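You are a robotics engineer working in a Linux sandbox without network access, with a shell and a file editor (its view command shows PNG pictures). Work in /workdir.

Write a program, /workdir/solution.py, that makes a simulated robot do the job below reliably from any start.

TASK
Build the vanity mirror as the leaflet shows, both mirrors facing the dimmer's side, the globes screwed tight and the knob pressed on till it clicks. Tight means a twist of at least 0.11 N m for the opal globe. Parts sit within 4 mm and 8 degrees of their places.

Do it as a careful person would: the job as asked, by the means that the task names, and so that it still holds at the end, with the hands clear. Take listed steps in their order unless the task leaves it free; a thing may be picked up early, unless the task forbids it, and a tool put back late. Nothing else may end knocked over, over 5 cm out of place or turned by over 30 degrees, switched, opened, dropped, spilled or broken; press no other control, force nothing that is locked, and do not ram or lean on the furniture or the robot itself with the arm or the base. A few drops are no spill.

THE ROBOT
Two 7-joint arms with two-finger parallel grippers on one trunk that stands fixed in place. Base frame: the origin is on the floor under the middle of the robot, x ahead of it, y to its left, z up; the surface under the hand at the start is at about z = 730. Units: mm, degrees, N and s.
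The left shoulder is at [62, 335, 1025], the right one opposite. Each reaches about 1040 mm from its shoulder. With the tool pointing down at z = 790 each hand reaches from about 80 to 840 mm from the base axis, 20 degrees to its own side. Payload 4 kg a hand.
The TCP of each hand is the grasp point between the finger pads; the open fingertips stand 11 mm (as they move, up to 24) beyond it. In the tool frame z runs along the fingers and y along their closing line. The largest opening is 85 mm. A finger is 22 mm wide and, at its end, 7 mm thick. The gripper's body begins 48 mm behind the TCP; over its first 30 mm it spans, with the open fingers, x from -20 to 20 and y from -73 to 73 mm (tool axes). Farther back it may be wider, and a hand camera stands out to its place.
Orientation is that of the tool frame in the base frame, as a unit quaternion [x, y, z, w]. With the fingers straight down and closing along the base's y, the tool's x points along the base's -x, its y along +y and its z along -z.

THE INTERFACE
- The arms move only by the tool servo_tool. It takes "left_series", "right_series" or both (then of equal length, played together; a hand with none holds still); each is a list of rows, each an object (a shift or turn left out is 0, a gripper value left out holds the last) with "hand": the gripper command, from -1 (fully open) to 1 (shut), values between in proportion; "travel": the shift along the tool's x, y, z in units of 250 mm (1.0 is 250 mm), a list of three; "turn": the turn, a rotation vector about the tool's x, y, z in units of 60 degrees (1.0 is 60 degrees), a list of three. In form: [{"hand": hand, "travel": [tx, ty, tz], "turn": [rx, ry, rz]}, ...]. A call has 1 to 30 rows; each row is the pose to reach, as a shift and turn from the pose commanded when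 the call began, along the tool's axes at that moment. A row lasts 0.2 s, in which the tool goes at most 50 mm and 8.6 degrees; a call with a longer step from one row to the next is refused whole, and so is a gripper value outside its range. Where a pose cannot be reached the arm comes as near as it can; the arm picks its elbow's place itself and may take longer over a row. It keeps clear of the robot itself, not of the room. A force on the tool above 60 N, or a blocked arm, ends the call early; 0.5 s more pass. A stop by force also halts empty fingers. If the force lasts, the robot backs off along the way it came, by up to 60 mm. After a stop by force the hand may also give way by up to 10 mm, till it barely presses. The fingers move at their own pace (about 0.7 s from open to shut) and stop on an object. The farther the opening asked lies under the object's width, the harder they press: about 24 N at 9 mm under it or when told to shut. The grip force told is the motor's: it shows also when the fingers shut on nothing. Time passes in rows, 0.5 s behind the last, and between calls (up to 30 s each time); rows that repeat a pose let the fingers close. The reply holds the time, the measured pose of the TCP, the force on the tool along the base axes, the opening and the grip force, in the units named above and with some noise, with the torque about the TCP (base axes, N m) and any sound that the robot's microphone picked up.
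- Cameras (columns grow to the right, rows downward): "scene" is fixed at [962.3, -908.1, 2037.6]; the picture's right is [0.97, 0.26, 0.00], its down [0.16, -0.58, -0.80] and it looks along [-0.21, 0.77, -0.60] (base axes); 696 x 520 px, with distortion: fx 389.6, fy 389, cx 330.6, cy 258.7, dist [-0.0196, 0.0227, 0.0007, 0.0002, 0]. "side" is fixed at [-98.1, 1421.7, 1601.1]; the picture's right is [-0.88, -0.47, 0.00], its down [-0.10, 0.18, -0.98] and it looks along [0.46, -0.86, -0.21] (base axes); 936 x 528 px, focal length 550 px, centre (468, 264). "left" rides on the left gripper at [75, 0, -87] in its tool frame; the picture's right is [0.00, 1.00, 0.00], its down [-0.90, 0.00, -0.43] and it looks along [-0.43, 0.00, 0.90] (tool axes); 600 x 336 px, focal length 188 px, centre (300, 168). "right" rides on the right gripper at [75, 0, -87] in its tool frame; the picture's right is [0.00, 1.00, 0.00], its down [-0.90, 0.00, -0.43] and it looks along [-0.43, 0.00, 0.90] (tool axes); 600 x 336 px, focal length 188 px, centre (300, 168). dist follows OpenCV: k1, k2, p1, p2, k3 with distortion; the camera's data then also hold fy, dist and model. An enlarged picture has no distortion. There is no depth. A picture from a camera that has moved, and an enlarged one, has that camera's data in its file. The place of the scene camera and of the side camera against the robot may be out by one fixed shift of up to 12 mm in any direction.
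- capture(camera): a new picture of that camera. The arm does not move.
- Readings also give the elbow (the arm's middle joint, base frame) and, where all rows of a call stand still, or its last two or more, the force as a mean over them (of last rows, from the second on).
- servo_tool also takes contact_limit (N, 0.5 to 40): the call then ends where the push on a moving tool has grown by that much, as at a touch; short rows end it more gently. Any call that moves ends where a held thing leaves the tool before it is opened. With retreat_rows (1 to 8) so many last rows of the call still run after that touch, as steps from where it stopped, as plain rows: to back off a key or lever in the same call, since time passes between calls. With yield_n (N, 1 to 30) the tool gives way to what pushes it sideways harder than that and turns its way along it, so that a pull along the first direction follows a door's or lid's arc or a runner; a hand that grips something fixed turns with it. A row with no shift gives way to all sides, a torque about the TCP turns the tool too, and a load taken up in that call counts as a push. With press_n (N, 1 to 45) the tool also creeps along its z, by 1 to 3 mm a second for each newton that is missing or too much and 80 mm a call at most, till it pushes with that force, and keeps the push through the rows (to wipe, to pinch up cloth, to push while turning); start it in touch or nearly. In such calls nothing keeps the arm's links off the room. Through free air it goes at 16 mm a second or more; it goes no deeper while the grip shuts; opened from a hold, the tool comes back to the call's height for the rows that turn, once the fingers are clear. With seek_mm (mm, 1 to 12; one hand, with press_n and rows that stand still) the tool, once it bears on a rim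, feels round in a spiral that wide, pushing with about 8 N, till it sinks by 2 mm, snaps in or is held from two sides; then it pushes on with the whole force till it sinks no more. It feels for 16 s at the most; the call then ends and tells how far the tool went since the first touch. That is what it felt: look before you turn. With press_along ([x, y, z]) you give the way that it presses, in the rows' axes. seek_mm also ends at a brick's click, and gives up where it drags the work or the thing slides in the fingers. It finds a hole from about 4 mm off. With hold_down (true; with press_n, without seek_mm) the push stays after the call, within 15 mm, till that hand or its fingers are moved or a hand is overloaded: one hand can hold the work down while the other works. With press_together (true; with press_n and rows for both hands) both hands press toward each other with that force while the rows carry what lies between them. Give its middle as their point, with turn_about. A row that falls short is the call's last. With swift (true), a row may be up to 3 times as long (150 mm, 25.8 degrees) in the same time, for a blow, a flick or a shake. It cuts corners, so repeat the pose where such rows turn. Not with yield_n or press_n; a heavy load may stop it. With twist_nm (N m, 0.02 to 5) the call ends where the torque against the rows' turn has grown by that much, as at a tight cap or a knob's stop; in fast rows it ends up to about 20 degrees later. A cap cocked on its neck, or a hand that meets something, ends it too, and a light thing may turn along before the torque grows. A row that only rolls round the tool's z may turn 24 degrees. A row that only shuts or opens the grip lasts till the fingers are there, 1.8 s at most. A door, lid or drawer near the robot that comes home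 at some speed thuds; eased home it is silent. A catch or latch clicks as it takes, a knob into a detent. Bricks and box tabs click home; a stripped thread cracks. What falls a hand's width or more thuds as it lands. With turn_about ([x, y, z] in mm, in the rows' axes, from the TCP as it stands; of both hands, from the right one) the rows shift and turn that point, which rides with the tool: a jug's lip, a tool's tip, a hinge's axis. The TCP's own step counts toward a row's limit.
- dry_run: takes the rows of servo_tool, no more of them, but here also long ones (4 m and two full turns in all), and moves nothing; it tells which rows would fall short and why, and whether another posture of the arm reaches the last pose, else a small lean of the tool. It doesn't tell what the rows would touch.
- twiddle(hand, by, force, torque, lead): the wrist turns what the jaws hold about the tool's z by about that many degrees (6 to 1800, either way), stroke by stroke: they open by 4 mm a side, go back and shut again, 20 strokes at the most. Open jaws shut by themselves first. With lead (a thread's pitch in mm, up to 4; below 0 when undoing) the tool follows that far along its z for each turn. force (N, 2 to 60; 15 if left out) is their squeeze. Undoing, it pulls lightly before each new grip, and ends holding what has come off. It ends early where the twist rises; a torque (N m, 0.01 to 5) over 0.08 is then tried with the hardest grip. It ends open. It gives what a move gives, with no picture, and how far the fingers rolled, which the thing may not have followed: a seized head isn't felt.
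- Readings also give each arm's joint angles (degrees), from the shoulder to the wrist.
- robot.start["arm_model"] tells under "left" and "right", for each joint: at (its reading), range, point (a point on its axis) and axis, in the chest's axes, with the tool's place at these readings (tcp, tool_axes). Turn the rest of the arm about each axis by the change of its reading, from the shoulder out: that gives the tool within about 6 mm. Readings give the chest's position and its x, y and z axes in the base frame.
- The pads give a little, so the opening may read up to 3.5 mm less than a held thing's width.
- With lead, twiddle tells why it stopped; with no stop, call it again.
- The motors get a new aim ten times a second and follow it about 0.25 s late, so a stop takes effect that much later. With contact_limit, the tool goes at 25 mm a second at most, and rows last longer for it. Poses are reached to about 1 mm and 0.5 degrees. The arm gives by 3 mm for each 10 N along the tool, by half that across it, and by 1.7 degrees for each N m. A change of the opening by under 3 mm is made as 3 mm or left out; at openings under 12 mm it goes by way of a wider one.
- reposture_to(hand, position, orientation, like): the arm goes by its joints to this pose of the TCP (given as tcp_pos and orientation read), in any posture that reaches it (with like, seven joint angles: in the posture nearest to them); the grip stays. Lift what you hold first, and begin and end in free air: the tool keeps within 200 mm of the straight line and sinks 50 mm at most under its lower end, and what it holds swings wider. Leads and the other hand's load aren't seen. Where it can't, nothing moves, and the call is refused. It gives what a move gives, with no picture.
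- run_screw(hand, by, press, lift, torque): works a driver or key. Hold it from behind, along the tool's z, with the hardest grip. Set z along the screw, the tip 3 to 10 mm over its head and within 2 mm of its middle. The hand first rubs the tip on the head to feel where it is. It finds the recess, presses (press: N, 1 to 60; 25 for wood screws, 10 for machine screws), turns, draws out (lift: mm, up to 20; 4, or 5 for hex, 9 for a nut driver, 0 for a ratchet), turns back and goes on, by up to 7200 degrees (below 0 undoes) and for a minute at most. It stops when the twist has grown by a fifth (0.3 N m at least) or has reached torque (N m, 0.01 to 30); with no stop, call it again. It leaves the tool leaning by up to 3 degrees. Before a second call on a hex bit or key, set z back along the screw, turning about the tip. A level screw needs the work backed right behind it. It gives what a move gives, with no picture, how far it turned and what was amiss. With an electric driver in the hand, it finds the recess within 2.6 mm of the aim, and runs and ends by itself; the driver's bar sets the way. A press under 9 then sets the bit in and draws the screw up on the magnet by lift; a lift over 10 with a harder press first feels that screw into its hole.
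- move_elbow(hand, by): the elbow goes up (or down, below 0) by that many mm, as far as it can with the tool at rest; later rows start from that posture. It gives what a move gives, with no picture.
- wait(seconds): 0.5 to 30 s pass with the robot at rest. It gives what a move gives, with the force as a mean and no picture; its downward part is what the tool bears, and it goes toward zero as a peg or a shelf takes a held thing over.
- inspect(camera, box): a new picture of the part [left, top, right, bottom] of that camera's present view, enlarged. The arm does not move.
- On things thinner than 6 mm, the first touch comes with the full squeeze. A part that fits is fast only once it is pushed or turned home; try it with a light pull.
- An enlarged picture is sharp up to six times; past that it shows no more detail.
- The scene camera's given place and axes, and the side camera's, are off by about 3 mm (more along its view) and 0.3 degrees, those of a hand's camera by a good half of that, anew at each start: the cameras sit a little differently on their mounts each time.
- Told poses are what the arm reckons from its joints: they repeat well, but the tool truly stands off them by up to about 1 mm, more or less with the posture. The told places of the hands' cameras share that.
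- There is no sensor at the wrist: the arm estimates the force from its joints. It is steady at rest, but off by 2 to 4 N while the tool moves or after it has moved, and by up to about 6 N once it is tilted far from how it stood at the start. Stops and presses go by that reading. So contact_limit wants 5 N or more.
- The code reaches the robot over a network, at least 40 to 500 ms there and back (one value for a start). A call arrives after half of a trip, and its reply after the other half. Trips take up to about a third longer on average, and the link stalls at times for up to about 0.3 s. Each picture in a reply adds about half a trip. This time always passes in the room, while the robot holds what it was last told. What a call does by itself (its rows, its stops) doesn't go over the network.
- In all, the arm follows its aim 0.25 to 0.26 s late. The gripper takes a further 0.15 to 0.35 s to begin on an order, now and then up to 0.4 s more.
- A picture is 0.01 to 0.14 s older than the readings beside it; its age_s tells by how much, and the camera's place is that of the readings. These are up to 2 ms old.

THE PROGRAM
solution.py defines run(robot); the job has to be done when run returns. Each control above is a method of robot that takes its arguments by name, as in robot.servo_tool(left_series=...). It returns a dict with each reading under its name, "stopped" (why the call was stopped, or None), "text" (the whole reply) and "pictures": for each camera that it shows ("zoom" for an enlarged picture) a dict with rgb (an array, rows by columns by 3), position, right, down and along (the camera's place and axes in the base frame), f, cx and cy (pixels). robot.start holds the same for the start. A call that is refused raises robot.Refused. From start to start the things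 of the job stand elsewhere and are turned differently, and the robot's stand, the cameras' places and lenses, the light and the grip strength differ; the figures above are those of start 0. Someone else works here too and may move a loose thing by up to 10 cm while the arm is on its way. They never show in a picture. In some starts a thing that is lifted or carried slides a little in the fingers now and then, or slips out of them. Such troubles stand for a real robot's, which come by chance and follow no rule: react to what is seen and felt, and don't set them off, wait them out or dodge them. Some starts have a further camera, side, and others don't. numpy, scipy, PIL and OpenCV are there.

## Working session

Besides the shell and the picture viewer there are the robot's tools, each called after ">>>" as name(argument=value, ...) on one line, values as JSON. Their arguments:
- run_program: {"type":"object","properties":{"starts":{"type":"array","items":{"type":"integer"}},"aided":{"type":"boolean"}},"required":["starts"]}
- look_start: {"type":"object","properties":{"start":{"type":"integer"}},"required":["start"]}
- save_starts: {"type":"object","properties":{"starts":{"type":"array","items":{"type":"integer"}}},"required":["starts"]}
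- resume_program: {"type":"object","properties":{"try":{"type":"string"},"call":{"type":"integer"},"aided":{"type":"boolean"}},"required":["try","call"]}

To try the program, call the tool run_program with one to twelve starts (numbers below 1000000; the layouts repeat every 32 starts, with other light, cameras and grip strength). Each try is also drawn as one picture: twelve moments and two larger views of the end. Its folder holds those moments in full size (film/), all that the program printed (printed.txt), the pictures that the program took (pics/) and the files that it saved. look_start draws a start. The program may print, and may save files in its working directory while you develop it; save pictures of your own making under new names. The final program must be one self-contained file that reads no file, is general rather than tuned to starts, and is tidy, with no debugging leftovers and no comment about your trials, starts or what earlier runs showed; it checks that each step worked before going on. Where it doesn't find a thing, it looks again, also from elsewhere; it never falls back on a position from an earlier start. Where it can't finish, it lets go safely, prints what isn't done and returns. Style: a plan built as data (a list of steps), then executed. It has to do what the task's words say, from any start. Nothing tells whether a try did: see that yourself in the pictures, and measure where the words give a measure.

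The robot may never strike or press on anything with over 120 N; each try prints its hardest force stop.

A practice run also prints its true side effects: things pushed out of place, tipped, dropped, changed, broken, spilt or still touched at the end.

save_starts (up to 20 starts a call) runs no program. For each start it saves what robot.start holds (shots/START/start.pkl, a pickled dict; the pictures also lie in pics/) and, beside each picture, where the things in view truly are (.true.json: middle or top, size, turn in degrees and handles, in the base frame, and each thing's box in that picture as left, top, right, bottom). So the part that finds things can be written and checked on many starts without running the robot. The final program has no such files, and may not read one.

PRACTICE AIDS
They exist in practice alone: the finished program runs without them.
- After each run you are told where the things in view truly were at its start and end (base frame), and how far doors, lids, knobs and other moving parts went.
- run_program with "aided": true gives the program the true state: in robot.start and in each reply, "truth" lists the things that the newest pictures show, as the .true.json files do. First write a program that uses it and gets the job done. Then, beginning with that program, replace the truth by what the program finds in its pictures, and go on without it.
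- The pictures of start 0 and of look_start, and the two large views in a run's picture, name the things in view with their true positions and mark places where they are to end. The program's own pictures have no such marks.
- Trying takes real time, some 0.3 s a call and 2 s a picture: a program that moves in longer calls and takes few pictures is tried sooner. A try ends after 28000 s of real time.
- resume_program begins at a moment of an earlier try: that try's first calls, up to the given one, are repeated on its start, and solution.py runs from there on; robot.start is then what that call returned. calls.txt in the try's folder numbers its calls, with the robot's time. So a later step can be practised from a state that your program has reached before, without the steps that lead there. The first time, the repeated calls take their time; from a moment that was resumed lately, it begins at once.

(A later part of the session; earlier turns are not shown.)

```bash
cd /workdir; ls; ls runs | tail -20; wc -l src/*.py; grep "  plan" runs/035_start18/debug.txt | cut -c1-220; cat runs/034_start18/printed.txt | cut -c1-200
```

```text
dev
pics
runs
shots
solution.py
src
start0
033_start100
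033_start101
033_start102
033_start103
033_start107
033_start97
033_start98
033_start99
034_start16
034_start17
034_start18
034_start19
034_start20
034_start21
035_start109
035_start110
035_start111
035_start18
035_start50
035_start82
   118 src/a_geometry.py
   150 src/b_shapes.py
   113 src/c_pictures.py
   226 src/d_fitting.py
   223 src/e_arm.py
   187 src/f_planning.py
    52 src/g_crew.py
   166 src/h_finding.py
   224 src/i_grasping.py
   235 src/j_watch.py
   392 src/k_job.py
  2086 total
184   plan post [368. 290. 821.] cost 13.0 cpu 0.0 left direct lean 0 tilt 0
184   plan post [368. 220. 822.] cost 13.0 cpu 0.0 left direct lean 0 tilt 0
196   plan post [368. 220. 822.] cost 13.0 cpu 0.0 left direct lean 0 tilt 0
254   plan post [368. 291. 822.] cost 13.0 cpu 0.0 left direct lean 0 tilt 0
303   plan mirror panel [524. 305. 804.] cost 0.0 cpu 0.0 left direct lean 0 tilt 0
370   plan light bar [ 572. -266.  752.] cost 0.0 cpu 0.0 right direct lean 0 tilt 0
410   plan globe [ 387. -161.  751.] cost 12.3 cpu 0.1 left direct lean 20 tilt 50
410   plan globe [ 361. -398.  751.] cost 13.4 cpu 0.1 right direct lean 20 tilt 50
410   plan globe [ 539. -386.  751.] cost 26.8 cpu 0.2 right direct lean 50 tilt 20
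410   plan globe [582. -85. 750.] cost 9.6 cpu 0.1 right direct lean 31 tilt 35
420   plan globe [581. -86. 751.] cost 11.8 cpu 0.1 right direct lean 21 tilt 50
578   plan globe [ 387. -161.  751.] cost 12.3 cpu 0.1 left direct lean 20 tilt 50
578   plan globe [ 361. -398.  751.] cost 13.4 cpu 0.1 right direct lean 20 tilt 50
578   plan globe [ 539. -386.  751.] cost 26.8 cpu 0.2 right direct lean 50 tilt 20
596   plan globe [ 387. -161.  751.] cost 12.3 cpu 0.1 left direct lean 20 tilt 50
759   plan globe [ 361. -398.  751.] cost 13.4 cpu 0.1 right direct lean 20 tilt 50
759   plan globe [ 539. -386.  751.] cost 26.8 cpu 0.2 right direct lean 50 tilt 20
771   plan globe [ 362. -399.  751.] cost 13.3 cpu 0.1 right direct lean 20 tilt 50
948   plan globe [ 541. -387.  751.] cost 25.0 cpu 0.1 right direct lean 50 tilt 20
1111   plan magnifier [ 318. -248.  777.] cost 36.1 cpu 1.0 left STOP 366.5,-295.0,798.4 y179.8 t0.0 lean 0 tilt 0
1153   plan magnifier [ 367. -294.  783.] cost 4.5 cpu 0.1 right direct lean 25 tilt 25
1212   plan knob [ 270. -144.  742.] cost 10.8 cpu 13.4 right direct lean 18 tilt 25
find the parts: not found: globe
slide the mirror panel between the posts: the mirror panel did not go in
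set globe 3 in its socket: the right hand did not get through: stopped in row 5 (right hand): the held thing left the tool; the commanded pose is now the measured one
set globe 3 in its socket: no grasp takes the globe to its place
set globe 3 in its socket: no grasp takes the globe to its place
set globe 3 in its socket: no grasp takes the globe to its place
set globe 3 in its socket: no grasp takes the globe to its place
set globe 3 in its socket: no grasp takes the globe to its place
set globe 3 in its socket: no grasp takes the globe to its place
set globe 3 in its socket: no grasp takes the globe to its place
Stopped: could not set globe 3 in its socket. Not done: set globe 3 in its socket; screw globe 3 tight; set globe 4 in its socket; screw globe 4 tight; stand the magnifier in the base; set the knob on
```

```bash
cd /workdir; cat src/k_job.py
```

```text
# ---------------------------------------------------------------- the work

THREAD_PITCH, THREAD_TURN, TIGHTENING_NM = 2.0, 1080.0, 0.18
TWISTING = Handling(GLOBE, 36.0, [0 * Z], (Y,), (0,), ((0, 14, 0),), ALL_ROUND, stand_off=45, least_spare=15)
STROKE = -np.linspace(0, 60, 16)
STROKING = Handling(GLOBE, 36.0, [-3 * Z], (Y,), (15, 22, 30), ((0, 13, 0),), ALL_ROUND, sweep=STROKE[3::3],
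                    stand_off=45, least_spare=15)
PRESSING = Handling(KNOB, 0.0, [18 * Z], (Y,), (6, 10, 17, 25, 35, 45, 55), ((10, 0, 0), (-10, 0, 0)), ALL_ROUND,
                    stand_off=25, least_spare=15)
NUDGES = [0 * X] * 2 + [bearing(turn) for turn in (90, 270, 0, 180)] + [1.9 * bearing(turn) for turn in range(30, 390, 60)]


class Job(Watch):
    """Takes parts to their places; whereabouts are the poses where the part in hand would be if it had slipped."""

    whereabouts = ()

    def hosts(self, place):
        return self.world.assembly() if place.host is self.world.base else [place.host] if place.host else []

    def confirm(self, arm, part):
        """Measures the part that the hand is about to take; returns the small motion that this shows."""
        before = part.pose
        result = fit([self.picture(arm, outline(part))], [standing([part], 1.5, 0.2, 0.1, 2)], self.world.things, 3)[0]
        if result.quality < FAIR_FIT or offset_from(part, before) > 6:
            part.pose = before
            raise Trouble(f"the {part.shape.name} is no longer where it was")
        return part.pose @ inv(before)

    def pick_up(self, part, transfer):
        arm, handling = transfer.arm, HANDLING[part.shape]
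        arm.fingers(handling.opening_in(Room(self.world, [part]), transfer.tool))
        self.go(arm, backed(transfer.tool, handling.stand_off))
        tool = self.confirm(arm, part) @ transfer.tool
        arm.move(backed(tool, handling.stand_off - 10))
        if arm.feel(tool, 8, 5) and apart(arm.pose, tool)[0] > 2:
            raise Trouble(f"the hand met something on its way to the {part.shape.name}")
        self.confirm(arm, part)
        arm.fingers(max(handling.width - 12, 0))
        if abs(arm.opening - handling.width + 1) > 3.5:
            raise Trouble(f"the fingers did not close on the {part.shape.name}")
        arm.load, part.seat, self.whereabouts = part, None, [part.pose]
        arm.in_hand = arm.as_gripped = inv(transfer.grasp)
        arm.move(shifted(arm.aim, Z * 32), 6)
        if self.world.base.is_under(part.centre) and not self.sees_base(self.both_pictures(outline(self.world.base))):
            arm.feel(shifted(arm.aim, -Z * 32))
            self.let_go(arm)
            raise Trouble(f"the base came up with the {part.shape.name}")

    def sight(self, arm, place):
        """Measures the part in the fingers and what it goes into, in the same pictures."""
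        world, part, hosts = self.world, arm.load, self.hosts(place)
        if not arm.holds():
            raise Trouble(f"the {part.shape.name} has slipped from the fingers")
        part.pose = arm.pose @ arm.in_hand
        views = self.both_pictures(np.vstack([outline(part), carried(place.pose, part.shape.corners)]))
        views += [self.picture(arm, outline(*hosts))] if hosts else []
        world.set_base(world.base.pose)
        if any(result.quality < FAIR_FIT for result in measure_held(views, arm, world, hosts)[1:]):
            raise Trouble(f"the {hosts[0].shape.name} is no longer where it was")

    def as_held(self, arm, place):
        """The cost of putting the held part at the place, and the place as the part will be turned in it."""
        access = Access(Room(self.world, [arm.load]), arm, HANDLING[arm.load.shape], place, inv(arm.in_hand)[None], 0.0)
        cost, tool = access.best(0)
        return cost, None if tool is None else Place(place.host, place.offset @ inv(place.pose) @ tool @ arm.in_hand, place.depth)

    def lower(self, arm, place, nudge):
        """Lowers the held part just into its place and then all the way; tells whether it got there."""
        part = arm.load
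        feet = np.array([-X, X]) * max(part.shape.box[1, 0] - 30, 0)
        arm.move(shifted(place.pose @ inv(arm.in_hand), nudge + Z * (place.depth + 4)), 4)
        for height in [place.depth - 4] * (place.depth > 14) + [-1 if place.depth else -3]:
            touched = arm.feel(shifted(arm.aim, Z * (place.pose[2, 3] + height - (arm.aim @ arm.in_hand)[2, 3])))
            if touched and height > 0:
                return False
            self.sight(arm, place)
            off = carried(part.pose, feet) - carried(shifted(place.pose, Z * max(height, 0)), feet)
            if np.abs(off[:, 2]).max() > (3 if place.depth else 7) or norm(off, axis=1).max() > 8:
                return False
            if place.depth and angle(part.pose[:3, 2], place.pose[:3, 2]) > 9:
                return False
        return True

    def raise_to(self, arm, place, height):
        arm.move(shifted(arm.aim, Z * max(place.pose[2, 3] + height - (arm.aim @ arm.in_hand)[2, 3], 0)), 6)

    def let_go(self, arm):
        part = arm.load
        part.pose = arm.pose @ arm.in_hand
        arm.load = None
        arm.fingers(HANDLING[part.shape].opening_in(Room(self.world, [part]), arm.aim))
        arm.move(backed(arm.aim, HANDLING[part.shape].stand_off), 10)

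    def put_down(self, arm, place):
        """Carries the held part to a place and sets it in; where it meets a rim it is lifted and aimed anew."""
        name, place = arm.load.shape.name, self.as_held(arm, place)[1]
        if place is None:
            raise Trouble(f"the {name} cannot be put there as it sits in the fingers")
        self.go(arm, shifted(place.pose @ inv(arm.in_hand), Z * (place.depth + 35)))
        self.sight(arm, place)
        height, self.whereabouts = place.depth + 35, [place.pose]
        for nudge in NUDGES:
            if self.as_held(arm, place)[1] is None:
                raise Trouble(f"the {name} has slid too far in the fingers")
            arm.follow(arm.line(shifted(place.pose @ inv(arm.in_hand), Z * height), 8))
            height = place.depth + 8
            arm.move(shifted(place.pose @ inv(arm.in_hand), Z * height), 8)
            self.sight(arm, place)
            if self.lower(arm, place, place.pose[:3, :3] @ nudge * HANDLING[arm.load.shape].slack):
                return self.let_go(arm)
            self.raise_to(arm, place, height + 4)
            self.sight(arm, place)
        raise Trouble(f"the {name} did not go in")

    def set_aside(self, arm):
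        """Puts the held part down in its rest or on a free spot of the mat; failing that, just as it hangs."""
        planner, hanging = Planner(self.world, [arm], arm.load), frame(axes=HAND_DOWN) @ arm.in_hand
        lowest = min(carried(hanging, arm.load.shape.skin)[:, 2].min(), -fingertip(arm.opening) - 3)
        lie = Lie(rotation_vector(hanging[:3, :3]), hanging[2, 3] - lowest, 360)
        stops = planner.stops + [(100.0, place) for place in planner.free_places(lie, 20)]
        if self.troubles > 2 and arm.load.shape is not PANEL:
            stops = [(penalty, stop) for penalty, stop in stops if stop.host is None]
        stops = [(penalty + self.as_held(arm, stop)[0], stop) for penalty, stop in stops]
        if not stops:
            raise Trouble(f"there is no place to put the {arm.load.shape.name} down")
        self.put_down(arm, min(stops, key=lambda entry: entry[0])[1])

    def sits_at(self, part, seat, views):
        """Measures a part against the base; tells whether it is at the seat, the right way round."""
        world = self.world
        world.set_base(world.base.pose)
        part.pose = world.base.pose @ seat

        def resting():
            return Freedom([part], (2, 2, 2, 1, 1, 0.3), np.eye(3), part.pose[:3, 3])

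        poses = lookalikes(part.shape, part.pose) if part.seat is None else [part.pose]
        best_fit(views, part, poses, resting, world.things, 4, 0.15)
        others = standing([thing for thing in world.assembly() if thing is not part], 1, 0.5, 0.1, 0.5)
        quality = fit(views, [resting(), others], world.things, 3)[0].quality
        distance, turn = apart(part.pose, world.base.pose @ seat)
        return quality > FAIR_FIT and distance < 3.5 and turn < 7

    def check_seat(self, part, seat):
        """Takes a part as built in if it is seen at its seat, at once or from closer by."""
        world = self.world
        seat = min(seat @ HANDLING[part.shape].symmetries, key=lambda pose: apart(world.base.pose @ pose, part.pose)[1])
        views = self.both_pictures(outline(part, *world.all(BAR) * (part.shape is GLOBE) or [world.base]))
        views += [self.front_view(part)] if part.shape in (PANEL, MAGNIFIER) else []
        if not self.sits_at(part, seat, views):
            part.pose = world.base.pose @ seat
            if not self.sits_at(part, seat, views + self.close_views(part)):
                raise Trouble(f"the {part.shape.name} is not seen at its place")
        part.seat = seat

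    def seated(self, seat):
        """The part that is built in at or just over a seat, if any."""
        return next((thing for thing in self.world.assembly()[1:] if apart(thing.seat, seat)[0] < 8), None)

    def make_room(self, part, place):
        """Takes a loose neighbour away from a part that no hand gets at; first one that alone is in the way."""
        world = self.world
        near = [thing for thing in world.things if thing.shape in HANDLING and thing.seat is None
                and thing is not part and norm(thing.centre - part.centre) < 90 + thing.shape.radius]

        def cost_without(*others):
            return Planner(world.without(*others), self.arms, part).plan(place).cost

        if cost_without(*near) == np.inf:
            near = []
        for other in sorted(near, key=lambda other: (cost_without(other), norm(other.centre - part.centre))):
            self.locate(other)
            transfer = Planner(world, self.arms, other, self.troubles).away_from(part.centre)
            if transfer.arm:
                self.pick_up(other, transfer)
                return self.put_down(transfer.arm, transfer.place)
        raise Trouble(f"no grasp takes the {part.shape.name} to its place")

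    def build_in(self, shape, seat, depth):
        """Takes a loose part of the shape to its seat on the base."""
        world = self.world
        if self.seated(seat):
            return
        place = Place(world.base, seat, depth)
        self.locate_base()
        loose = [thing for thing in world.all(shape) if thing.seat is None]
        if not loose:
            loose = [Thing(shape, level(*world.mat.centre[:2], 0))]
            world.things += loose
            self.search(loose[0])
        part = min(loose, key=lambda thing: norm(thing.pose[:3, 3] - place.pose[:3, 3]))
        if len(loose) > 1 and norm(part.pose[:3, 3] - place.pose[:3, 3]) > 30:
            part = min(loose, key=lambda thing: Planner(world, self.arms, thing, self.troubles).plan(place).cost)
        for _ in range(6):
            self.locate(part)
            if norm(part.centre - carried(place.pose, shape.centre)) < 3.5:
                with suppress(Trouble):
                    return self.check_seat(part, seat)
            transfer = Planner(world, self.arms, part, self.troubles).plan(place)
            if transfer.arm is None:
                self.make_room(part, place)
                continue
            self.pick_up(part, transfer)
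            self.put_down(transfer.arm, transfer.place)
            if transfer.place is place:
                return self.check_seat(part, seat)
        raise Trouble(f"the {shape.name} got no nearer to its place")

    def reach_for(self, part, *handlings):
        """Brings a hand to stand off from a built-in part, by the first handling that gets at it.

        Returns the arm, the tool's pose at the part and that handling.
        """
        place, room = Place(None, part.pose), Room(self.world, [part])
        for handling in handlings:
            choices = [(access.best(index)[0] + penalty, arm, access.best(index)[1]) for arm in self.arms
                       for access in [Access(room, arm, handling, place, handling.grasps)]
                       for index, penalty in enumerate(handling.penalties)]
            _, arm, tool = min(choices, key=lambda choice: choice[0])
            if tool is not None:
                break
        else:
            raise Trouble(f"no hand gets at the {part.shape.name}")
        grasp = inv(part.pose) @ tool
        arm.fingers(handling.opening)
        self.go(arm, backed(tool, handling.stand_off))
        if not self.sees_base(self.both_pictures(outline(*self.world.assembly()))):
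            self.locate_base()
            raise Trouble("the base was not where it had been")
        return arm, part.pose @ grasp, handling

    @staticmethod
    def twist_upright(arm):
        """Screws a globe in by rolling the wrist; tells whether the torque was reached."""
        for _ in range(4):
            reply = arm.twiddle(720, lead=THREAD_PITCH, torque=TIGHTENING_NM, force=15)
            if "torque asked for" in str(reply["stopped"]) + reply["text"]:
                return True
        return False

    @staticmethod
    def twist_leaning(arm, globe, tool):
        """Screws a far globe in by swinging a leaning hand round it; tells whether it got tight.

        The whole arm's torque reading is coarse, so the globe has to stop several strokes in a row right at their
        start, or to hold against the slipping fingers long after the thread's end.
        """
        stroke = [globe.pose @ level(0, 0, 0, yaw) @ inv(globe.pose) @ tool for yaw in STROKE]
        stalls, swung = 0, 0.0
        for _ in range(45):
            arm.fingers(STROKING.width - 12)
            arm.send(stroke[1:], twist_nm=0.3)
            arm.fingers(STROKING.opening - 4)
            reached = np.argmin([apart(pose, arm.pose)[1] for pose in stroke])
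            arm.follow(stroke[reached::-1] + stroke[:1])
            stalls, swung = stalls + 1 if reached < 3 else 0, swung - STROKE[reached]
            if stalls >= (3 if swung > 0.9 * THREAD_TURN else 6) or swung > 1.6 * THREAD_TURN:
                return True
        return False

    def screw_tight(self, seat):
        globe = self.seated(seat)
        arm, tool, handling = self.reach_for(globe, TWISTING, STROKING)
        arm.move(backed(tool, 35), 12)
        if arm.feel(tool, 8, 5) and apart(arm.pose, tool)[0] > 2:
            raise Trouble("the hand met something on its way to the globe")
        tight = self.twist_upright(arm) if handling is TWISTING else self.twist_leaning(arm, globe, tool)
        arm.fingers(handling.opening + 6)
        arm.move(backed(arm.aim, handling.stand_off), 10)
        self.check_seat(globe, seat)
        if not tight:
            raise Trouble("the globe did not get tight")

    def press_home(self, seat):
        knob = self.seated(seat)
        arm, tool, _ = self.reach_for(knob, PRESSING)
        arm.fingers(0.0)
        heard = len(self.link.sounds)
        arm.move(shifted(tool, Z * 12), 10)
        arm.feel(shifted(tool, -Z * 4))
        arm.press_down(25)
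        arm.move(backed(arm.aim, 25), 10)
        arm.move(backed(tool, PRESSING.stand_off), 10)
        knob.clicked |= any("snap" in sound or "click" in sound for sound in self.link.sounds[heard:])
        if not knob.clicked:
            raise Trouble("the knob did not click")
        self.check_seat(knob, seat)

    def look_over(self):
        """Checks the finished work from the dimmer's side."""
        world = self.world
        front = heading(world.base.pose[:3, 1])
        views = [self.look(outline(*world.assembly()), 360, (45, 55, 65), front + side * np.array([20, 40, 60, 80]), world.base)
                 for side in (1, -1)]
        if not self.sees_base(views):
            raise Trouble("the base is no longer where it was")
        for part in world.assembly()[1:]:
            if not self.sits_at(part, part.seat, views):
                self.check_seat(part, part.seat)

    def clear_hands(self):
        for arm in self.arms:
            self.park(arm)

    def recover(self):
        """Leaves both hands empty and clear of the work."""
        for arm in sorted(self.arms, key=lambda arm: arm.load is not None):
            arm.forget_aim()
            if arm.load is None:
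                self.back_off(arm)
            elif arm.holds():
                with suppress(Trouble):
                    arm.rise(arm.aim[2, 3] + np.clip(1000 - arm.aim[2, 3], 40, 160))
                self.locate_base()
                self.set_aside(arm)
            else:
                part, arm.load = arm.load, None
                self.back_off(arm)
                part.pose, *elsewhere = self.whereabouts
                self.locate(part, *elsewhere)

    def give_up(self):
        """Puts down what is held, if need be right where it is, and takes the hands away."""
        with suppress(Trouble, Fatal):
            self.recover()
        for arm in self.arms:
            with suppress(Trouble):
                if arm.load:
                    arm.feel(shifted(arm.aim, Z * (TABLE_Z - arm.aim[2, 3])), 6, 5)
                    self.let_go(arm)
                self.park(arm)

    def back_off(self, arm):
        if Room(self.world).round_hand(arm.pose, arm.opening) < 15:
            arm.fingers(min(arm.opening + 15, Arm.FULL_OPENING) if arm.reading("grasp_force") > 3 else arm.asked)
            arm.feel(backed(arm.aim, 55), 12, 5)


# ---------------------------------------------------------------- the plan

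@dataclass
class Step:
    title: str
    action: object
    arguments: tuple = ()


def make_plan():
    """The leaflet's steps; seats are poses in the base's frame, each with the depth that the part goes in."""
    knob = level(55, -30, 0)
    plan = [Step("find the parts", Job.take_stock),
            Step("measure the base", Job.calibrate),
            Step("stand the first post in the base", Job.build_in, (POST, level(-100, 22, -22, 0), 22)),
            Step("stand the second post in the base", Job.build_in, (POST, level(100, 22, -22, 180), 22)),
            Step("slide the mirror panel between the posts", Job.build_in, (PANEL, level(0, 22, 0), 128)),
            Step("lay the light bar on the posts", Job.build_in, (BAR, level(0, 22, 128), 12))]
    for number, x in enumerate(LAMP_PLACES, 1):
        plan += [Step(f"set globe {number} in its socket", Job.build_in, (GLOBE, level(x, 22, 189), 6)),
                 Step(f"screw globe {number} tight", Job.screw_tight, (level(x, 22, 183),))]
    return plan + [Step("stand the magnifier in the base", Job.build_in, (MAGNIFIER, level(-55, -30, 40), 16)),
                   Step("set the knob on its shaft", Job.build_in, (KNOB, shifted(knob, 2 * Z), 9)),
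                   Step("press the knob on till it clicks", Job.press_home, (knob,)),
                   Step("look the work over", Job.look_over),
                   Step("take the hands away", Job.clear_hands)]


def perform(job, step, tries=8):
    """Carries a step out, clearing up and beginning it anew after each trouble."""
    for job.troubles in range(tries):
        try:
            if job.troubles:
                job.recover()
            return step.action(job, *step.arguments)
        except Trouble as trouble:
            print(f"{step.title}: {trouble}")
    raise Fatal(f"could not {step.title}")


def run(robot):
    job, pending = Job(robot), make_plan()
    try:
        while pending:
            perform(job, pending[0])
            pending.pop(0)
    except Fatal as reason:
        job.give_up()
        print(f"Stopped: {reason}. Not done: " + "; ".join(step.title for step in pending))
    else:
        print("The vanity mirror is built.")
```

```bash
cd /workdir; cat src/i_grasping.py
```

```text
# ---------------------------------------------------------------- grasps and places

class Handling:
    """The ways to hold a part: tool poses in its frame, each with a penalty.

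    The pads meet at one of the points, closing along one of the closings, with the tool turned about that line by
    one of the tilts. A spot is where the point lies on the pad (off its middle, back from its tip) and a penalty.
    The part is the same at each of the yaws, and is to be turned through those of the sweep. In the fingers it may
    wobble by some degrees, and the hand's camera should then see its foot. Its place takes it from slack mm off.
    The hand comes and goes straight along its fingers for the stand-off, open by 15 mm more than the width or,
    where room is short, by the least spare.
    """

    def __init__(self, shape, width, points, closings, tilts, spots, yaws=(0,), sweep=(), wobble=0.15, foot=None,
                 slack=0.8, stand_off=55.0, least_spare=7.0):
        self.width, self.opening, self.narrow = width, width + 15.0, width + least_spare
        self.points = np.array(points, float)
        self.play, self.slack, self.stand_off = (1.5, 0.5, 1.5, wobble, 3.0, wobble), slack, stand_off
        self.symmetries, self.sweep = (np.array([level(0, 0, 0, yaw) for yaw in each]) for each in (yaws, sweep))
        boxes, grasps, penalties = hand_boxes(width), [], []
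        for point, closing, sign, tilt, (aside, back, penalty) in itertools.product(
                self.points, closings, (1, -1), {*tilts, *(-np.array(tilts))}, spots):
            across = sign * unit(closing)
            along = rotation(across * tilt) @ unit(across * across[2] - Z)
            axes = np.column_stack([np.cross(across, along), across, along])
            grasp = frame(point - axes @ (aside, 0, fingertip(width) - back), axes)
            skin = local(grasp, shape.skin)
            skin[:, 1] = np.abs(skin[:, 1])
            if box_distance(skin, boxes[:1]) > -1.2 and box_distance(skin, boxes[1:]) > 3:
                blind = foot is not None and shape.solids[0].hides((grasp @ Camera.ON_TOOL)[:3, 3], np.array([foot]))[0]
                grasps.append(grasp)
                penalties.append(penalty + 0.08 * abs(tilt) + 25 * abs(across[2]) + 1.2 * norm(point - self.points[0])
                                 + 30 * (blind and tilt != 0))
        self.grasps, self.penalties = np.array(grasps), np.array(penalties)

    def opening_in(self, room, tool):
        return self.opening if room.round_hand(tool, self.opening) > 4 else self.narrow


ALL_ROUND, SLOPES = range(0, 360, 15), (0, 0.45, -0.45, 1, -1)
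HANDLING = {
    POST: Handling(POST, 20.0, [128 * Z, 80 * Z, 30 * Z], (X, Y), range(0, 91, 15),
                   ((0, 22, 0), (7, 5, 13), (-7, 5, 13)), stand_off=70),
    PANEL: Handling(PANEL, 6.0, [114 * Z], (Y,), (0, 15, 30), ((-5, 16, 0),)),
    BAR: Handling(BAR, 34.0, [(x, 0, 10) for x in (0, 30, -30)], (Y,), (0, 15, 30, 45),
                  ((0, 7, 0), (6, 5, 4), (-6, 5, 4), (0, 1.5, 15)), (0, 180), slack=1.5),
    GLOBE: Handling(GLOBE, 36.0, [0 * Z], [Y + slope * Z for slope in SLOPES], (0, 20, 35, 50, 70, 85, 100),
                    ((0, 13, 0), (0, 9, 2.5), (0, 4, 35)), ALL_ROUND, wobble=4, foot=-27 * Z, slack=2.0),
    MAGNIFIER: Handling(MAGNIFIER, 52.0, [0 * Z], [X + slope * Z for slope in SLOPES], (0, 10, 17, 25, 35, 45, 60, 75, 90, 105),
                        ((0, 16, 0), (8, 3, 11), (-8, 3, 11), (0, 3, 11)), wobble=2, stand_off=60),
    KNOB: Handling(KNOB, 26.0, [10 * Z, 13 * Z, 5 * Z], (Y,), (0, 10, 17, 25, 35, 45, 60, 90, 135, 180),
                   ((0, 7, 0), (4, 5, 3), (-4, 5, 3), (8, 3, 6), (-8, 3, 6), (0, 2, 15)), ALL_ROUND,
                   wobble=2, stand_off=40),
}
NESTS = {
    POST: (POST_REST, 20.0, [level(0, y, 5, yaw) for y in (-35, 35) for yaw in range(0, 360, 90)]),
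    PANEL: (PANEL_REST, 17.0, [level(0, 0, 5, yaw) for yaw in (90, 270)]),
    BAR: (GLOBE_REST, 0.0, [level(0, 0, 18, 90)]),
    GLOBE: (GLOBE_REST, 11.0, [level(0, y, 41) for y in LAMP_PLACES]),
    MAGNIFIER: (MAGNIFIER_REST, 16.0, [level(0, 0, 62, yaw) for yaw in range(0, 360, 90)]),
}
PAUSES = {POST: [(10, OTHER_LIES[POST][0]), (30, OTHER_LIES[POST][1])], PANEL: [], BAR: [(3, USUAL_LIES[BAR][0])],
          GLOBE: [(10, USUAL_LIES[GLOBE][0])], MAGNIFIER: [(12, USUAL_LIES[MAGNIFIER][0]), (25, USUAL_LIES[MAGNIFIER][1])],
          KNOB: [(3, USUAL_LIES[KNOB][0]), (30, OTHER_LIES[KNOB][0])]}


@dataclass(eq=False)
class Place:
    """Where a part can be: its pose on the host (or in the room), and how far it is lowered into it."""
    host: Thing
    offset: np.ndarray
    depth: float = 0.0

    @property
    def pose(self):
        return self.offset if self.host is None else self.host.pose @ self.offset


def backed(tools, distance):
    return tools @ frame(-Z * distance)


def levelled(thing):
    """The pose of a thing that is round about its z, turned about it so that its y is level."""
    if thing.shape not in (GLOBE, KNOB):
        return thing.pose
    up = thing.pose[2, :3]
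    return thing.pose @ level(0, 0, 0, heading(-up) if angle(up, Z) > 3 else -heading(thing.pose[:3, 0]))


class Access:
    """What it costs an arm to hold a part at a place with each of the grasps, and to let go of it there."""

    def __init__(self, room, arm, handling, place, grasps, margin=1.5):
        self.room, self.arm, self.handling, self.rise, self.margin = room, arm, handling, place.depth + 12, margin
        self.tools = place.pose @ handling.symmetries @ grasps[:, None]
        self.sweep = [place.pose @ turn @ inv(place.pose) for turn in handling.sweep]
        moved = [move @ self.tools for move in self.sweep or [frame(Z * self.rise)]]
        comfort = np.min([arm.comfort(poses) for poses in (self.tools, backed(self.tools, handling.stand_off), *moved)], axis=0)
        corners = block((-11, 11), np.array([-1, 1]) * (handling.opening / 2 + 7), (fingertip(handling.width),))
        tips = corners @ self.tools[..., :3, :3].swapaxes(-1, -2) + self.tools[..., None, :3, 3]
        height = (tips[..., 2] - room.world.floor(tips)).min(axis=-1)
        lean = angle(self.tools[..., :3, 2], -Z)
        self.bounds = np.where((comfort > margin - 1.5) & (height > margin) & (lean < 83 - 2 * margin),
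                               0.6 * np.maximum(14 - comfort, 0) + 0.002 * lean ** 2 + 2 * np.maximum(3 - height, 0), np.inf)
        self.known = {}

    def gap(self, tool):
        room, opening = self.room, self.handling.opening_in(self.room, tool)
        gaps = [min(room.round_hand(tool, opening), opening - self.handling.width - 3)]
        if gaps[0] > self.margin:
            gaps += [room.under_hand(tool, opening)[1] - 3, room.round_forearm(self.arm, tool) - 5,
                     room.round_hand(shifted(tool, Z * self.rise), self.handling.width),
                     *(room.round_hand(backed(tool, share * self.handling.stand_off), opening) for share in (0.4, 1.0)),
                     *(room.round_hand(turn @ tool, opening) for turn in self.sweep)]
        return min(gaps)

    def best(self, index):
        """The least cost with one of the grasps, and the tool's pose for it."""
        if index not in self.known:
            best = (np.inf, None)
            for k in np.argsort(self.bounds[index]):
                if self.bounds[index, k] >= best[0]:
                    break
                gap = self.gap(self.tools[index, k])
                cost = self.bounds[index, k] + 1.5 * max(10 - gap, 0) + 6 * max(5 - gap, 0)
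                if gap > self.margin and cost < best[0]:
                    best = (cost, self.tools[index, k])
            self.known[index] = best
        return self.known[index]


@dataclass
class Transfer:
    cost: float = np.inf
    arm: Arm = None
    grasp: np.ndarray = None
    tool: np.ndarray = None
    place: Place = None


class Planner:
    """Chooses hand and grasp for taking a part to a place, by way of stops where one grasp cannot do it.

    After troubles the grasps are rated partly by chance, so that the same one is not tried again and again.
    """

    STOP_COST = 28.0

    def __init__(self, world, arms, part, troubles=0):
        self.world, self.arms, self.part, self.source = world, arms, part, Place(None, levelled(part), 20.0)
        self.room, self.handling, self.accesses = Room(world, [part]), HANDLING[part.shape], {}
        dice, penalties = np.random.default_rng(troubles), self.handling.penalties
        self.penalties = {arm: penalties + 4 * max(troubles - 1, 0) * (dice.random() + dice.random(len(penalties))) for arm in arms}

    def access(self, arm, place):
        if (arm, place) not in self.accesses:
            self.accesses[arm, place] = Access(self.room, arm, self.handling, place, self.handling.grasps)
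        return self.accesses[arm, place]

    def direct(self, source, place, limit=np.inf):
        best = Transfer(limit)
        for arm in self.arms:
            ends = self.access(arm, source), self.access(arm, place)
            bounds = self.penalties[arm] + sum(end.bounds.min(axis=1) for end in ends)
            for index in np.argsort(bounds):
                if bounds[index] >= best.cost:
                    break
                cost, tool = ends[0].best(index)
                cost += self.penalties[arm][index] + (ends[1].best(index)[0] if cost < best.cost else 0)
                if cost < best.cost:
                    best = Transfer(cost, arm, self.handling.grasps[index], tool, place)
        return best

    def free_places(self, lie, clearance):
        """Places for the part to lie so on the mat, at a few spots near its middle."""
        shape, world, used, places = self.part.shape, self.world, [], []
        spots = carried(world.mat.pose, block(range(-120, 121, 30), range(-420, 421, 30), (0,)))
        for spot in sorted(spots, key=lambda spot: norm(spot[:2] - (430, 0))):
            if len(used) < 4 and all(norm(spot - other) > 120 for other in used):
                poses = [lie.pose(*spot, yaw) for yaw in range(0, max(lie.period, 1), lie.period // 8 or 1)]
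                poses = [shifted(pose, (spot - carried(pose, shape.centre)) * (1, 1, 0)) for pose in poses]
                poses = [pose for pose in poses if world.floor(carried(pose, shape.corners)).min() == MAT_Z
                         and self.room.round_part(pose, shape) > clearance]
                used += [spot] if poses else []
                places += [Place(None, pose) for pose in lookalikes(shape, *poses)
                           if carried(pose, shape.skin)[:, 2].min() > MAT_Z - 3]
        return places

    @cached_property
    def stops(self):
        """Places to put the part down for a while, each with a penalty: its rest, and free spots on the mat."""
        shape, world = self.part.shape, self.world
        rest, depth, offsets = NESTS.get(shape, (None, 0.0, []))
        stops = [(0.0, Place(host, offset, depth)) for host, offset in itertools.product(world.all(rest), offsets)
                 if Room(world, [self.part, host]).round_part(host.pose @ offset, shape) > 5]
        return stops + [(penalty + 300 / clearance - 10, place)
                        for (penalty, lie), clearance in itertools.product(PAUSES[shape], (30, 10))
                        for place in self.free_places(lie, clearance)]

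    def chain(self, source, place, stops, limit=np.inf):
        """The first transfer of the cheapest way with at most so many stops; its cost is that of the whole way."""
        best = self.direct(source, place, limit)
        for penalty, stop in self.stops if stops and best.cost > self.STOP_COST + 5 else ():
            spare = best.cost - penalty - self.STOP_COST
            first = self.direct(source, stop, spare) if spare > 0 else Transfer()
            if first.arm and (onward := self.chain(stop, place, stops - 1, spare - first.cost)).arm:
                best = replace(first, cost=first.cost + onward.cost + penalty + self.STOP_COST)
        return best

    def plan(self, place):
        """The next transfer on the part's way to the place."""
        best = self.chain(self.source, place, 1)
        return best if best.arm else self.chain(self.source, place, 2)

    def away_from(self, point):
        """A transfer that takes the part well away from the point."""
        best = Transfer()
        for penalty, stop in self.stops:
            if norm(stop.pose[:3, 3] - point) > 160 and (transfer := self.direct(self.source, stop, best.cost - penalty)).arm:
                best = replace(transfer, cost=transfer.cost + penalty)
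        return best
```

```bash
cd /workdir; cat src/h_finding.py; ls runs/034_start18 runs/034_start18/pics | head -150 | tr '\n' ' '
```

```text
# ---------------------------------------------------------------- finding things

@dataclass
class Lie:
    """A way in which a thing can stand or lie.

    It has a turn from upright, a height of its origin, a yaw after which it looks the same, and maybe a rest that holds it.
    """
    turn: tuple
    height: float
    period: float
    rest: Shape = None

    def pose(self, x, y, floor, yaw):
        return level(x, y, floor + self.height, yaw) @ frame(axes=rotation(self.turn))


UP = (0, 0, 0)
USUAL_LIES = {BASE: [Lie(UP, 30, 180)], LEAFLET: [Lie(UP, TABLE_Z - MAT_Z, 360)], BAR: [Lie(UP, 0, 180)],
              POST: [Lie(UP, 5, 90, POST_REST)], PANEL: [Lie(UP, 5, 180, PANEL_REST)],
              POST_REST: [Lie(UP, 0, 180)], GLOBE_REST: [Lie(UP, 0, 180)], MAGNIFIER_REST: [Lie(UP, 0, 180)],
              GLOBE: [Lie((0, 70.5, 0), 18, 360), Lie(UP, 41.5, 0, GLOBE_REST)],
              MAGNIFIER: [Lie(UP, 56, 180), Lie((92, 0, 0), 6.8, 360), Lie(UP, 62, 180, MAGNIFIER_REST)],
              KNOB: [Lie(UP, 0, 0)]}
OTHER_LIES = {BAR: [Lie((90, 0, 0), 17, 360)], POST: [Lie(UP, 0, 90), Lie((90, 0, 0), 10, 360)],
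              PANEL: [Lie((90, 0, 0), 3, 180)], KNOB: [Lie((0, 90, 0), 13, 180)]}
LOOKALIKES = {BASE: (0, 180), PANEL: (0, 180), MAGNIFIER: (0, 180), POST: (0, 90, 180, 270)}
ALL_LIES = {shape: lies + OTHER_LIES.get(shape, []) for shape, lies in USUAL_LIES.items()}
SECOND_GUESSES = {GLOBE: (14, range(0, 360, 45)), MAGNIFIER: (24, (0, 22, -22, 180)), KNOB: (10, (0,))}
WORK_AREA = np.array([(120.0, -620.0), (900.0, 720.0)])


def lookalikes(shape, *poses):
    """The poses, each followed by those in which the shape has the same outline; no post stands on its peg."""
    turns = [level(0, 0, 0, yaw) for yaw in LOOKALIKES.get(shape, (0,))]
    if shape in (KNOB, POST):
        turns += [frame(2 * shape.solids[0].centre, rotation(Y * 180)) @ turn for turn in turns]
    return [pose @ turn for pose in poses for turn in turns if shape is not POST or (pose @ turn)[2, 2] > -0.7]


class Chart:
    """Views laid over each other: how much each spot over the table looks like each material."""

    LOW, PITCH, SIZE = np.array([-40.0, -800.0, 733.0]), np.array([3.0, 3.0, 6.0]), (390, 560, 30)

    def __init__(self, views):
        self.views = views
        names = list(views[0].tones)
        self.tones = {name: np.zeros((self.SIZE[2], *self.SIZE[:2]), np.uint8) for name in names + ["unseen"]}
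        sources = [self.weighted(view) for view in views]
        for k in range(self.SIZE[2]):
            sums = np.zeros((*self.SIZE[:2], len(names) + 1), np.float32)
            for eye, lens, layers in sources:
                corner = self.LOW + k * self.PITCH * Z - eye
                if corner[2] < -60:
                    sums += cv2.warpPerspective(layers, lens @ np.column_stack([self.PITCH * Y, self.PITCH * X, corner]),
                                                self.SIZE[1::-1], flags=cv2.INTER_LINEAR | cv2.WARP_INVERSE_MAP)
            scale = 255 / (sums[..., -1] + 1e-4)
            for index, name in enumerate(names):
                self.tones[name][k] = np.clip(scale * sums[..., index] + 0.5, 0, 255)
            self.tones["unseen"][k] = scale * 1e-4

    @staticmethod
    def weighted(view):
        """A view's eye and lens, and its tones weighted by how steeply it looks down; the weight is the last layer."""
        camera = view.camera
        lens = np.array([(view.f, 0, view.middle[0]), (0, view.f, view.middle[1]), (0, 0, 1)]) @ camera[:3, :3].T
        rows, columns = np.indices(view.rgb.shape[:2])
        steep = -unit(np.dstack([columns, rows, np.ones(rows.shape)]) @ inv(lens).T)[..., 2]
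        weight = np.maximum(steep, 0) ** 8 * ~view.cover(view.screens, 3)
        layers = np.dstack([tone * weight for tone in view.tones.values()] + [weight]).astype(np.float32)
        return camera[:3, 3], lens, cv2.GaussianBlur(layers, (0, 0), 0.8 * view.f / norm(camera[2, 3] - MAT_Z))

    def mat(self):
        """The mat, laid where it covers the most purple."""
        purple, size = self.tones["purple"][0] / np.float32(255), np.ptp(MAT.box, axis=0)[:2] / self.PITCH[:2]
        places = []
        for yaw in range(-90, 90, 2):
            turn = cv2.getRotationMatrix2D(np.array(purple.shape[::-1]) / 2, yaw, 1.0)
            turn[:, 2] += 100
            share = cv2.blur(cv2.warpAffine(purple, turn, np.array(purple.shape[::-1]) + 200), size[::-1].astype(int))
            _, most, _, spot = cv2.minMaxLoc(share)
            places.append((most, -yaw, *(cv2.invertAffineTransform(turn) @ (*spot, 1))[::-1]))
        most, yaw, *spot = max(places)
        if most < 0.25:
            raise Trouble("the mat was not found")
        return Thing(MAT, level(*(self.LOW[:2] + self.PITCH[:2] * spot), MAT_Z, yaw))

    @staticmethod
    def probes(shape, lie):
        """Points just inside the thing, by material, and upright pairs of points just outside it."""
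        pose = lie.pose(0, 0, 0, 0)
        solids = [solid for solid in shape.solids if solid.tone]
        footprint = carried(pose, np.vstack([solid.corners for solid in solids]))[:, :2].astype(np.float32)
        margin = np.clip(0.17 * min(cv2.minAreaRect(footprint)[1]), 3.5, 9.0)
        inner = []
        for solid in solids:
            ends = solid.ends[solid.sharp] if solid.sharp.sum() > 5 else solid.ends
            lengths = np.cumsum(norm(ends[:, 1] - ends[:, 0], axis=1))
            marks = np.interp(np.linspace(0, lengths[-1], 60 if solid is solids[0] else 10, endpoint=False),
                              [0, *lengths], np.arange(len(ends) + 1))
            edge, share = marks.astype(int), (marks % 1)[:, None]
            offsets = ends[edge, 0] * (1 - share) + ends[edge, 1] * share - solid.centre
            half = np.abs(solid.corners - solid.centre).max(axis=0)
            points = carried(pose, solid.centre + offsets * np.maximum(1 - min(margin, 5) / half, 0))
            inner += [(solid.tone, point) for point in points if point[2] < 170]
        outline = cv2.convexHull((footprint[:, None] + ring(margin + 1, 0, count=12)[:, :2]).reshape(-1, 2).astype(np.float32))[:, 0]
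        outline = np.vstack([outline, outline[:1]])
        lengths = np.cumsum([0, *norm(np.diff(outline, axis=0), axis=1)])
        marks = np.linspace(0, lengths[-1], 24, endpoint=False)
        heights = carried(pose, solids[0].corners)[:, 2]
        outer = [[(np.interp(mark, lengths, outline[:, 0]), np.interp(mark, lengths, outline[:, 1]), z)
                  for z in (heights.min(), min(heights.max(), 170))] for mark in marks]
        return inner, np.array(outer), margin, norm(footprint, axis=1).max()

    def guesses(self, shape, lie, floor, area):
        """The likeliest places for a thing in an area (low and high corner), with their scores."""
        inner, outer, margin, radius = self.probes(LEAFLET_FOOT if shape is LEAFLET else shape, lie)
        stride = int(max(1, margin // 3))
        border = int((radius + margin) / self.PITCH[0]) + 3
        low, high = np.clip((np.array(area) - self.LOW[:2]) / self.PITCH[:2], border, np.array(self.SIZE[:2]) - border).astype(int)
        if np.any(high <= low):
            return []

        def seen(tone, point):
            i, j, k = np.round((point + Z * (floor - self.LOW[2])) / self.PITCH).astype(int)
            plane = self.tones[tone][min(max(k, 0), self.SIZE[2] - 1)]
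            return plane[low[0] + i:high[0] + i:stride, low[1] + j:high[1] + j:stride] * np.float32(1 / 255)

        yaws = np.linspace(0, lie.period, int(lie.period / np.degrees(margin / radius)) + 1, endpoint=False)
        scores, tone = [], shape.solids[0].tone
        for turn in (rotation(Z * yaw) for yaw in yaws):
            scores.append(sum(seen(name, turn @ point) for name, point in inner) / len(inner)
                          - sum(np.minimum(seen(tone, turn @ a), seen(tone, turn @ b)) + seen("unseen", turn @ a)
                                for a, b in outer) / len(outer))
        best, score = np.argmax(scores, axis=0), np.max(scores, axis=0)
        peaks = np.argwhere((score > 0.2) & (score >= cv2.dilate(score, np.ones((7, 7)))))
        return [(score[i, j], lie.pose(*(self.LOW[:2] + (low + np.array([i, j]) * stride) * self.PITCH[:2]), floor, yaws[best[i, j]]))
                for i, j in peaks]

    def candidates(self, world, shape, lies, area, floor):
        """The best guesses that are still free, each fitted to the edges in the pictures and rated."""
        guesses = [(score, pose) for lie in lies for score, pose in self.guesses(shape, lie, floor, area)
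                   if not world.all(lie.rest) or world.has_under(lie.rest, pose[:3, 3])]
        guesses.sort(key=lambda guess: -guess[0])
        free = ((score, Thing(shape, pose)) for score, pose in guesses if not world.takes_up(Thing(shape, pose)))
        count, turns = SECOND_GUESSES.get(shape, (8, LOOKALIKES.get(shape, (0,))))
        for score, thing in itertools.islice(free, count):
            views = [view for view in self.views if view.holds(view.project(thing.centre * (1, 1, 0) + MAT_Z * Z)[0], -30)]
            views = sorted(views, key=lambda view: angle(view.camera[:3, 3] - thing.centre, Z))[:3]
            centre = thing.centre
            result = best_fit(views, thing, [motion(np.array([0, 0, 0, 0, 0, turn]), np.eye(3), centre) @ thing.pose for turn in turns],
                              lambda: standing([thing], 6, 2.5, 2.0 if shape in HANDLING else LEVEL), world.things, 7)
            yield result.merit + 0.3 * score - 0.03 * max(abs(thing.centre[2] - centre[2] + 3) - 6, 0), thing

    def find(self, world, shapes, lies, area=WORK_AREA, floor=MAT_Z):
        """Adds missing things of these shapes to the world, the best rated first, and returns them."""
        rated = [entry for shape in shapes if world.missing(shape) for entry in self.candidates(world, shape, lies[shape], area, floor)]
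        found = []
        for rating, thing in sorted(rated, key=lambda entry: -entry[0]):
            thing.rating = rating #DEV
            if rating > (0.6 if thing.shape is LEAFLET else 0.8) and world.missing(thing.shape) and not world.takes_up(thing):
                world.things.append(thing)
                found.append(thing)
        return found
runs/034_start18: calls.txt film film.png pics printed.txt solution.py  runs/034_start18/pics: 000_left.json 000_left.png 000_right.json 000_right.png 000_scene.json 000_scene.png 000_side.json 000_side.png 008_zoom.json 008_zoom.png 011_zoom.json 011_zoom.png 014_zoom.json 014_zoom.png 019_zoom.json 019_zoom.png 028_zoom.json 028_zoom.png 031_zoom.json 031_zoom.png 036_zoom.json 036_zoom.png 039_zoom.json 039_zoom.png 041_zoom.json 041_zoom.png 043_zoom.json 043_zoom.png 046_zoom.json 046_zoom.png 048_zoom.json 048_zoom.png 059_zoom.json 059_zoom.png 061_zoom.json 061_zoom.png 063_zoom.json 063_zoom.png 069_zoom.json 069_zoom.png 071_zoom.json 071_zoom.png 073_zoom.json 073_zoom.png 077_zoom.json 077_zoom.png 080_zoom.json 080_zoom.png 083_zoom.json 083_zoom.png 086_zoom.json 086_zoom.png 088_zoom.json 088_zoom.png 092_zoom.json 092_zoom.png 095_zoom.json 095_zoom.png 100_zoom.json 100_zoom.png 102_zoom.json 102_zoom.png 106_zoom.json 106_zoom.png 113_zoom.json 113_zoom.png 115_zoom.json 115_zoom.png 120_zoom.json 120_zoom.png 123_zoom.json 123_zoom.png 125_zoom.json 125_zoom.png 129_zoom.json 129_zoom.png 131_zoom.json 131_zoom.png 133_zoom.json 133_zoom.png 137_zoom.json 137_zoom.png 147_zoom.json 147_zoom.png 150_zoom.json 150_zoom.png 153_zoom.json 153_zoom.png 156_zoom.json 156_zoom.png 157_zoom.json 157_zoom.png 158_zoom.json 158_zoom.png 161_zoom.json 161_zoom.png 165_zoom.json 165_zoom.png 175_zoom.json 175_zoom.png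 179_zoom.json 179_zoom.png 184_zoom.json 184_zoom.png 185_zoom.json 185_zoom.png 186_zoom.json 186_zoom.png 189_zoom.json 189_zoom.png 190_zoom.json 190_zoom.png 191_zoom.json 191_zoom.png 195_zoom.json 195_zoom.png 196_zoom.json 196_zoom.png 197_zoom.json 197_zoom.png 199_zoom.json 199_zoom.png 200_zoom.json 200_zoom.png 201_zoom.json 201_zoom.png 204_zoom.json 204_zoom.png 205_zoom.json 205_zoom.png 206_zoom.json 206_zoom.png 207_zoom.json 207_zoom.png 211_zoom.json 211_zoom.png 213_zoom.json 213_zoom.png 217_zoom.json 217_zoom.png 220_zoom.json 
```

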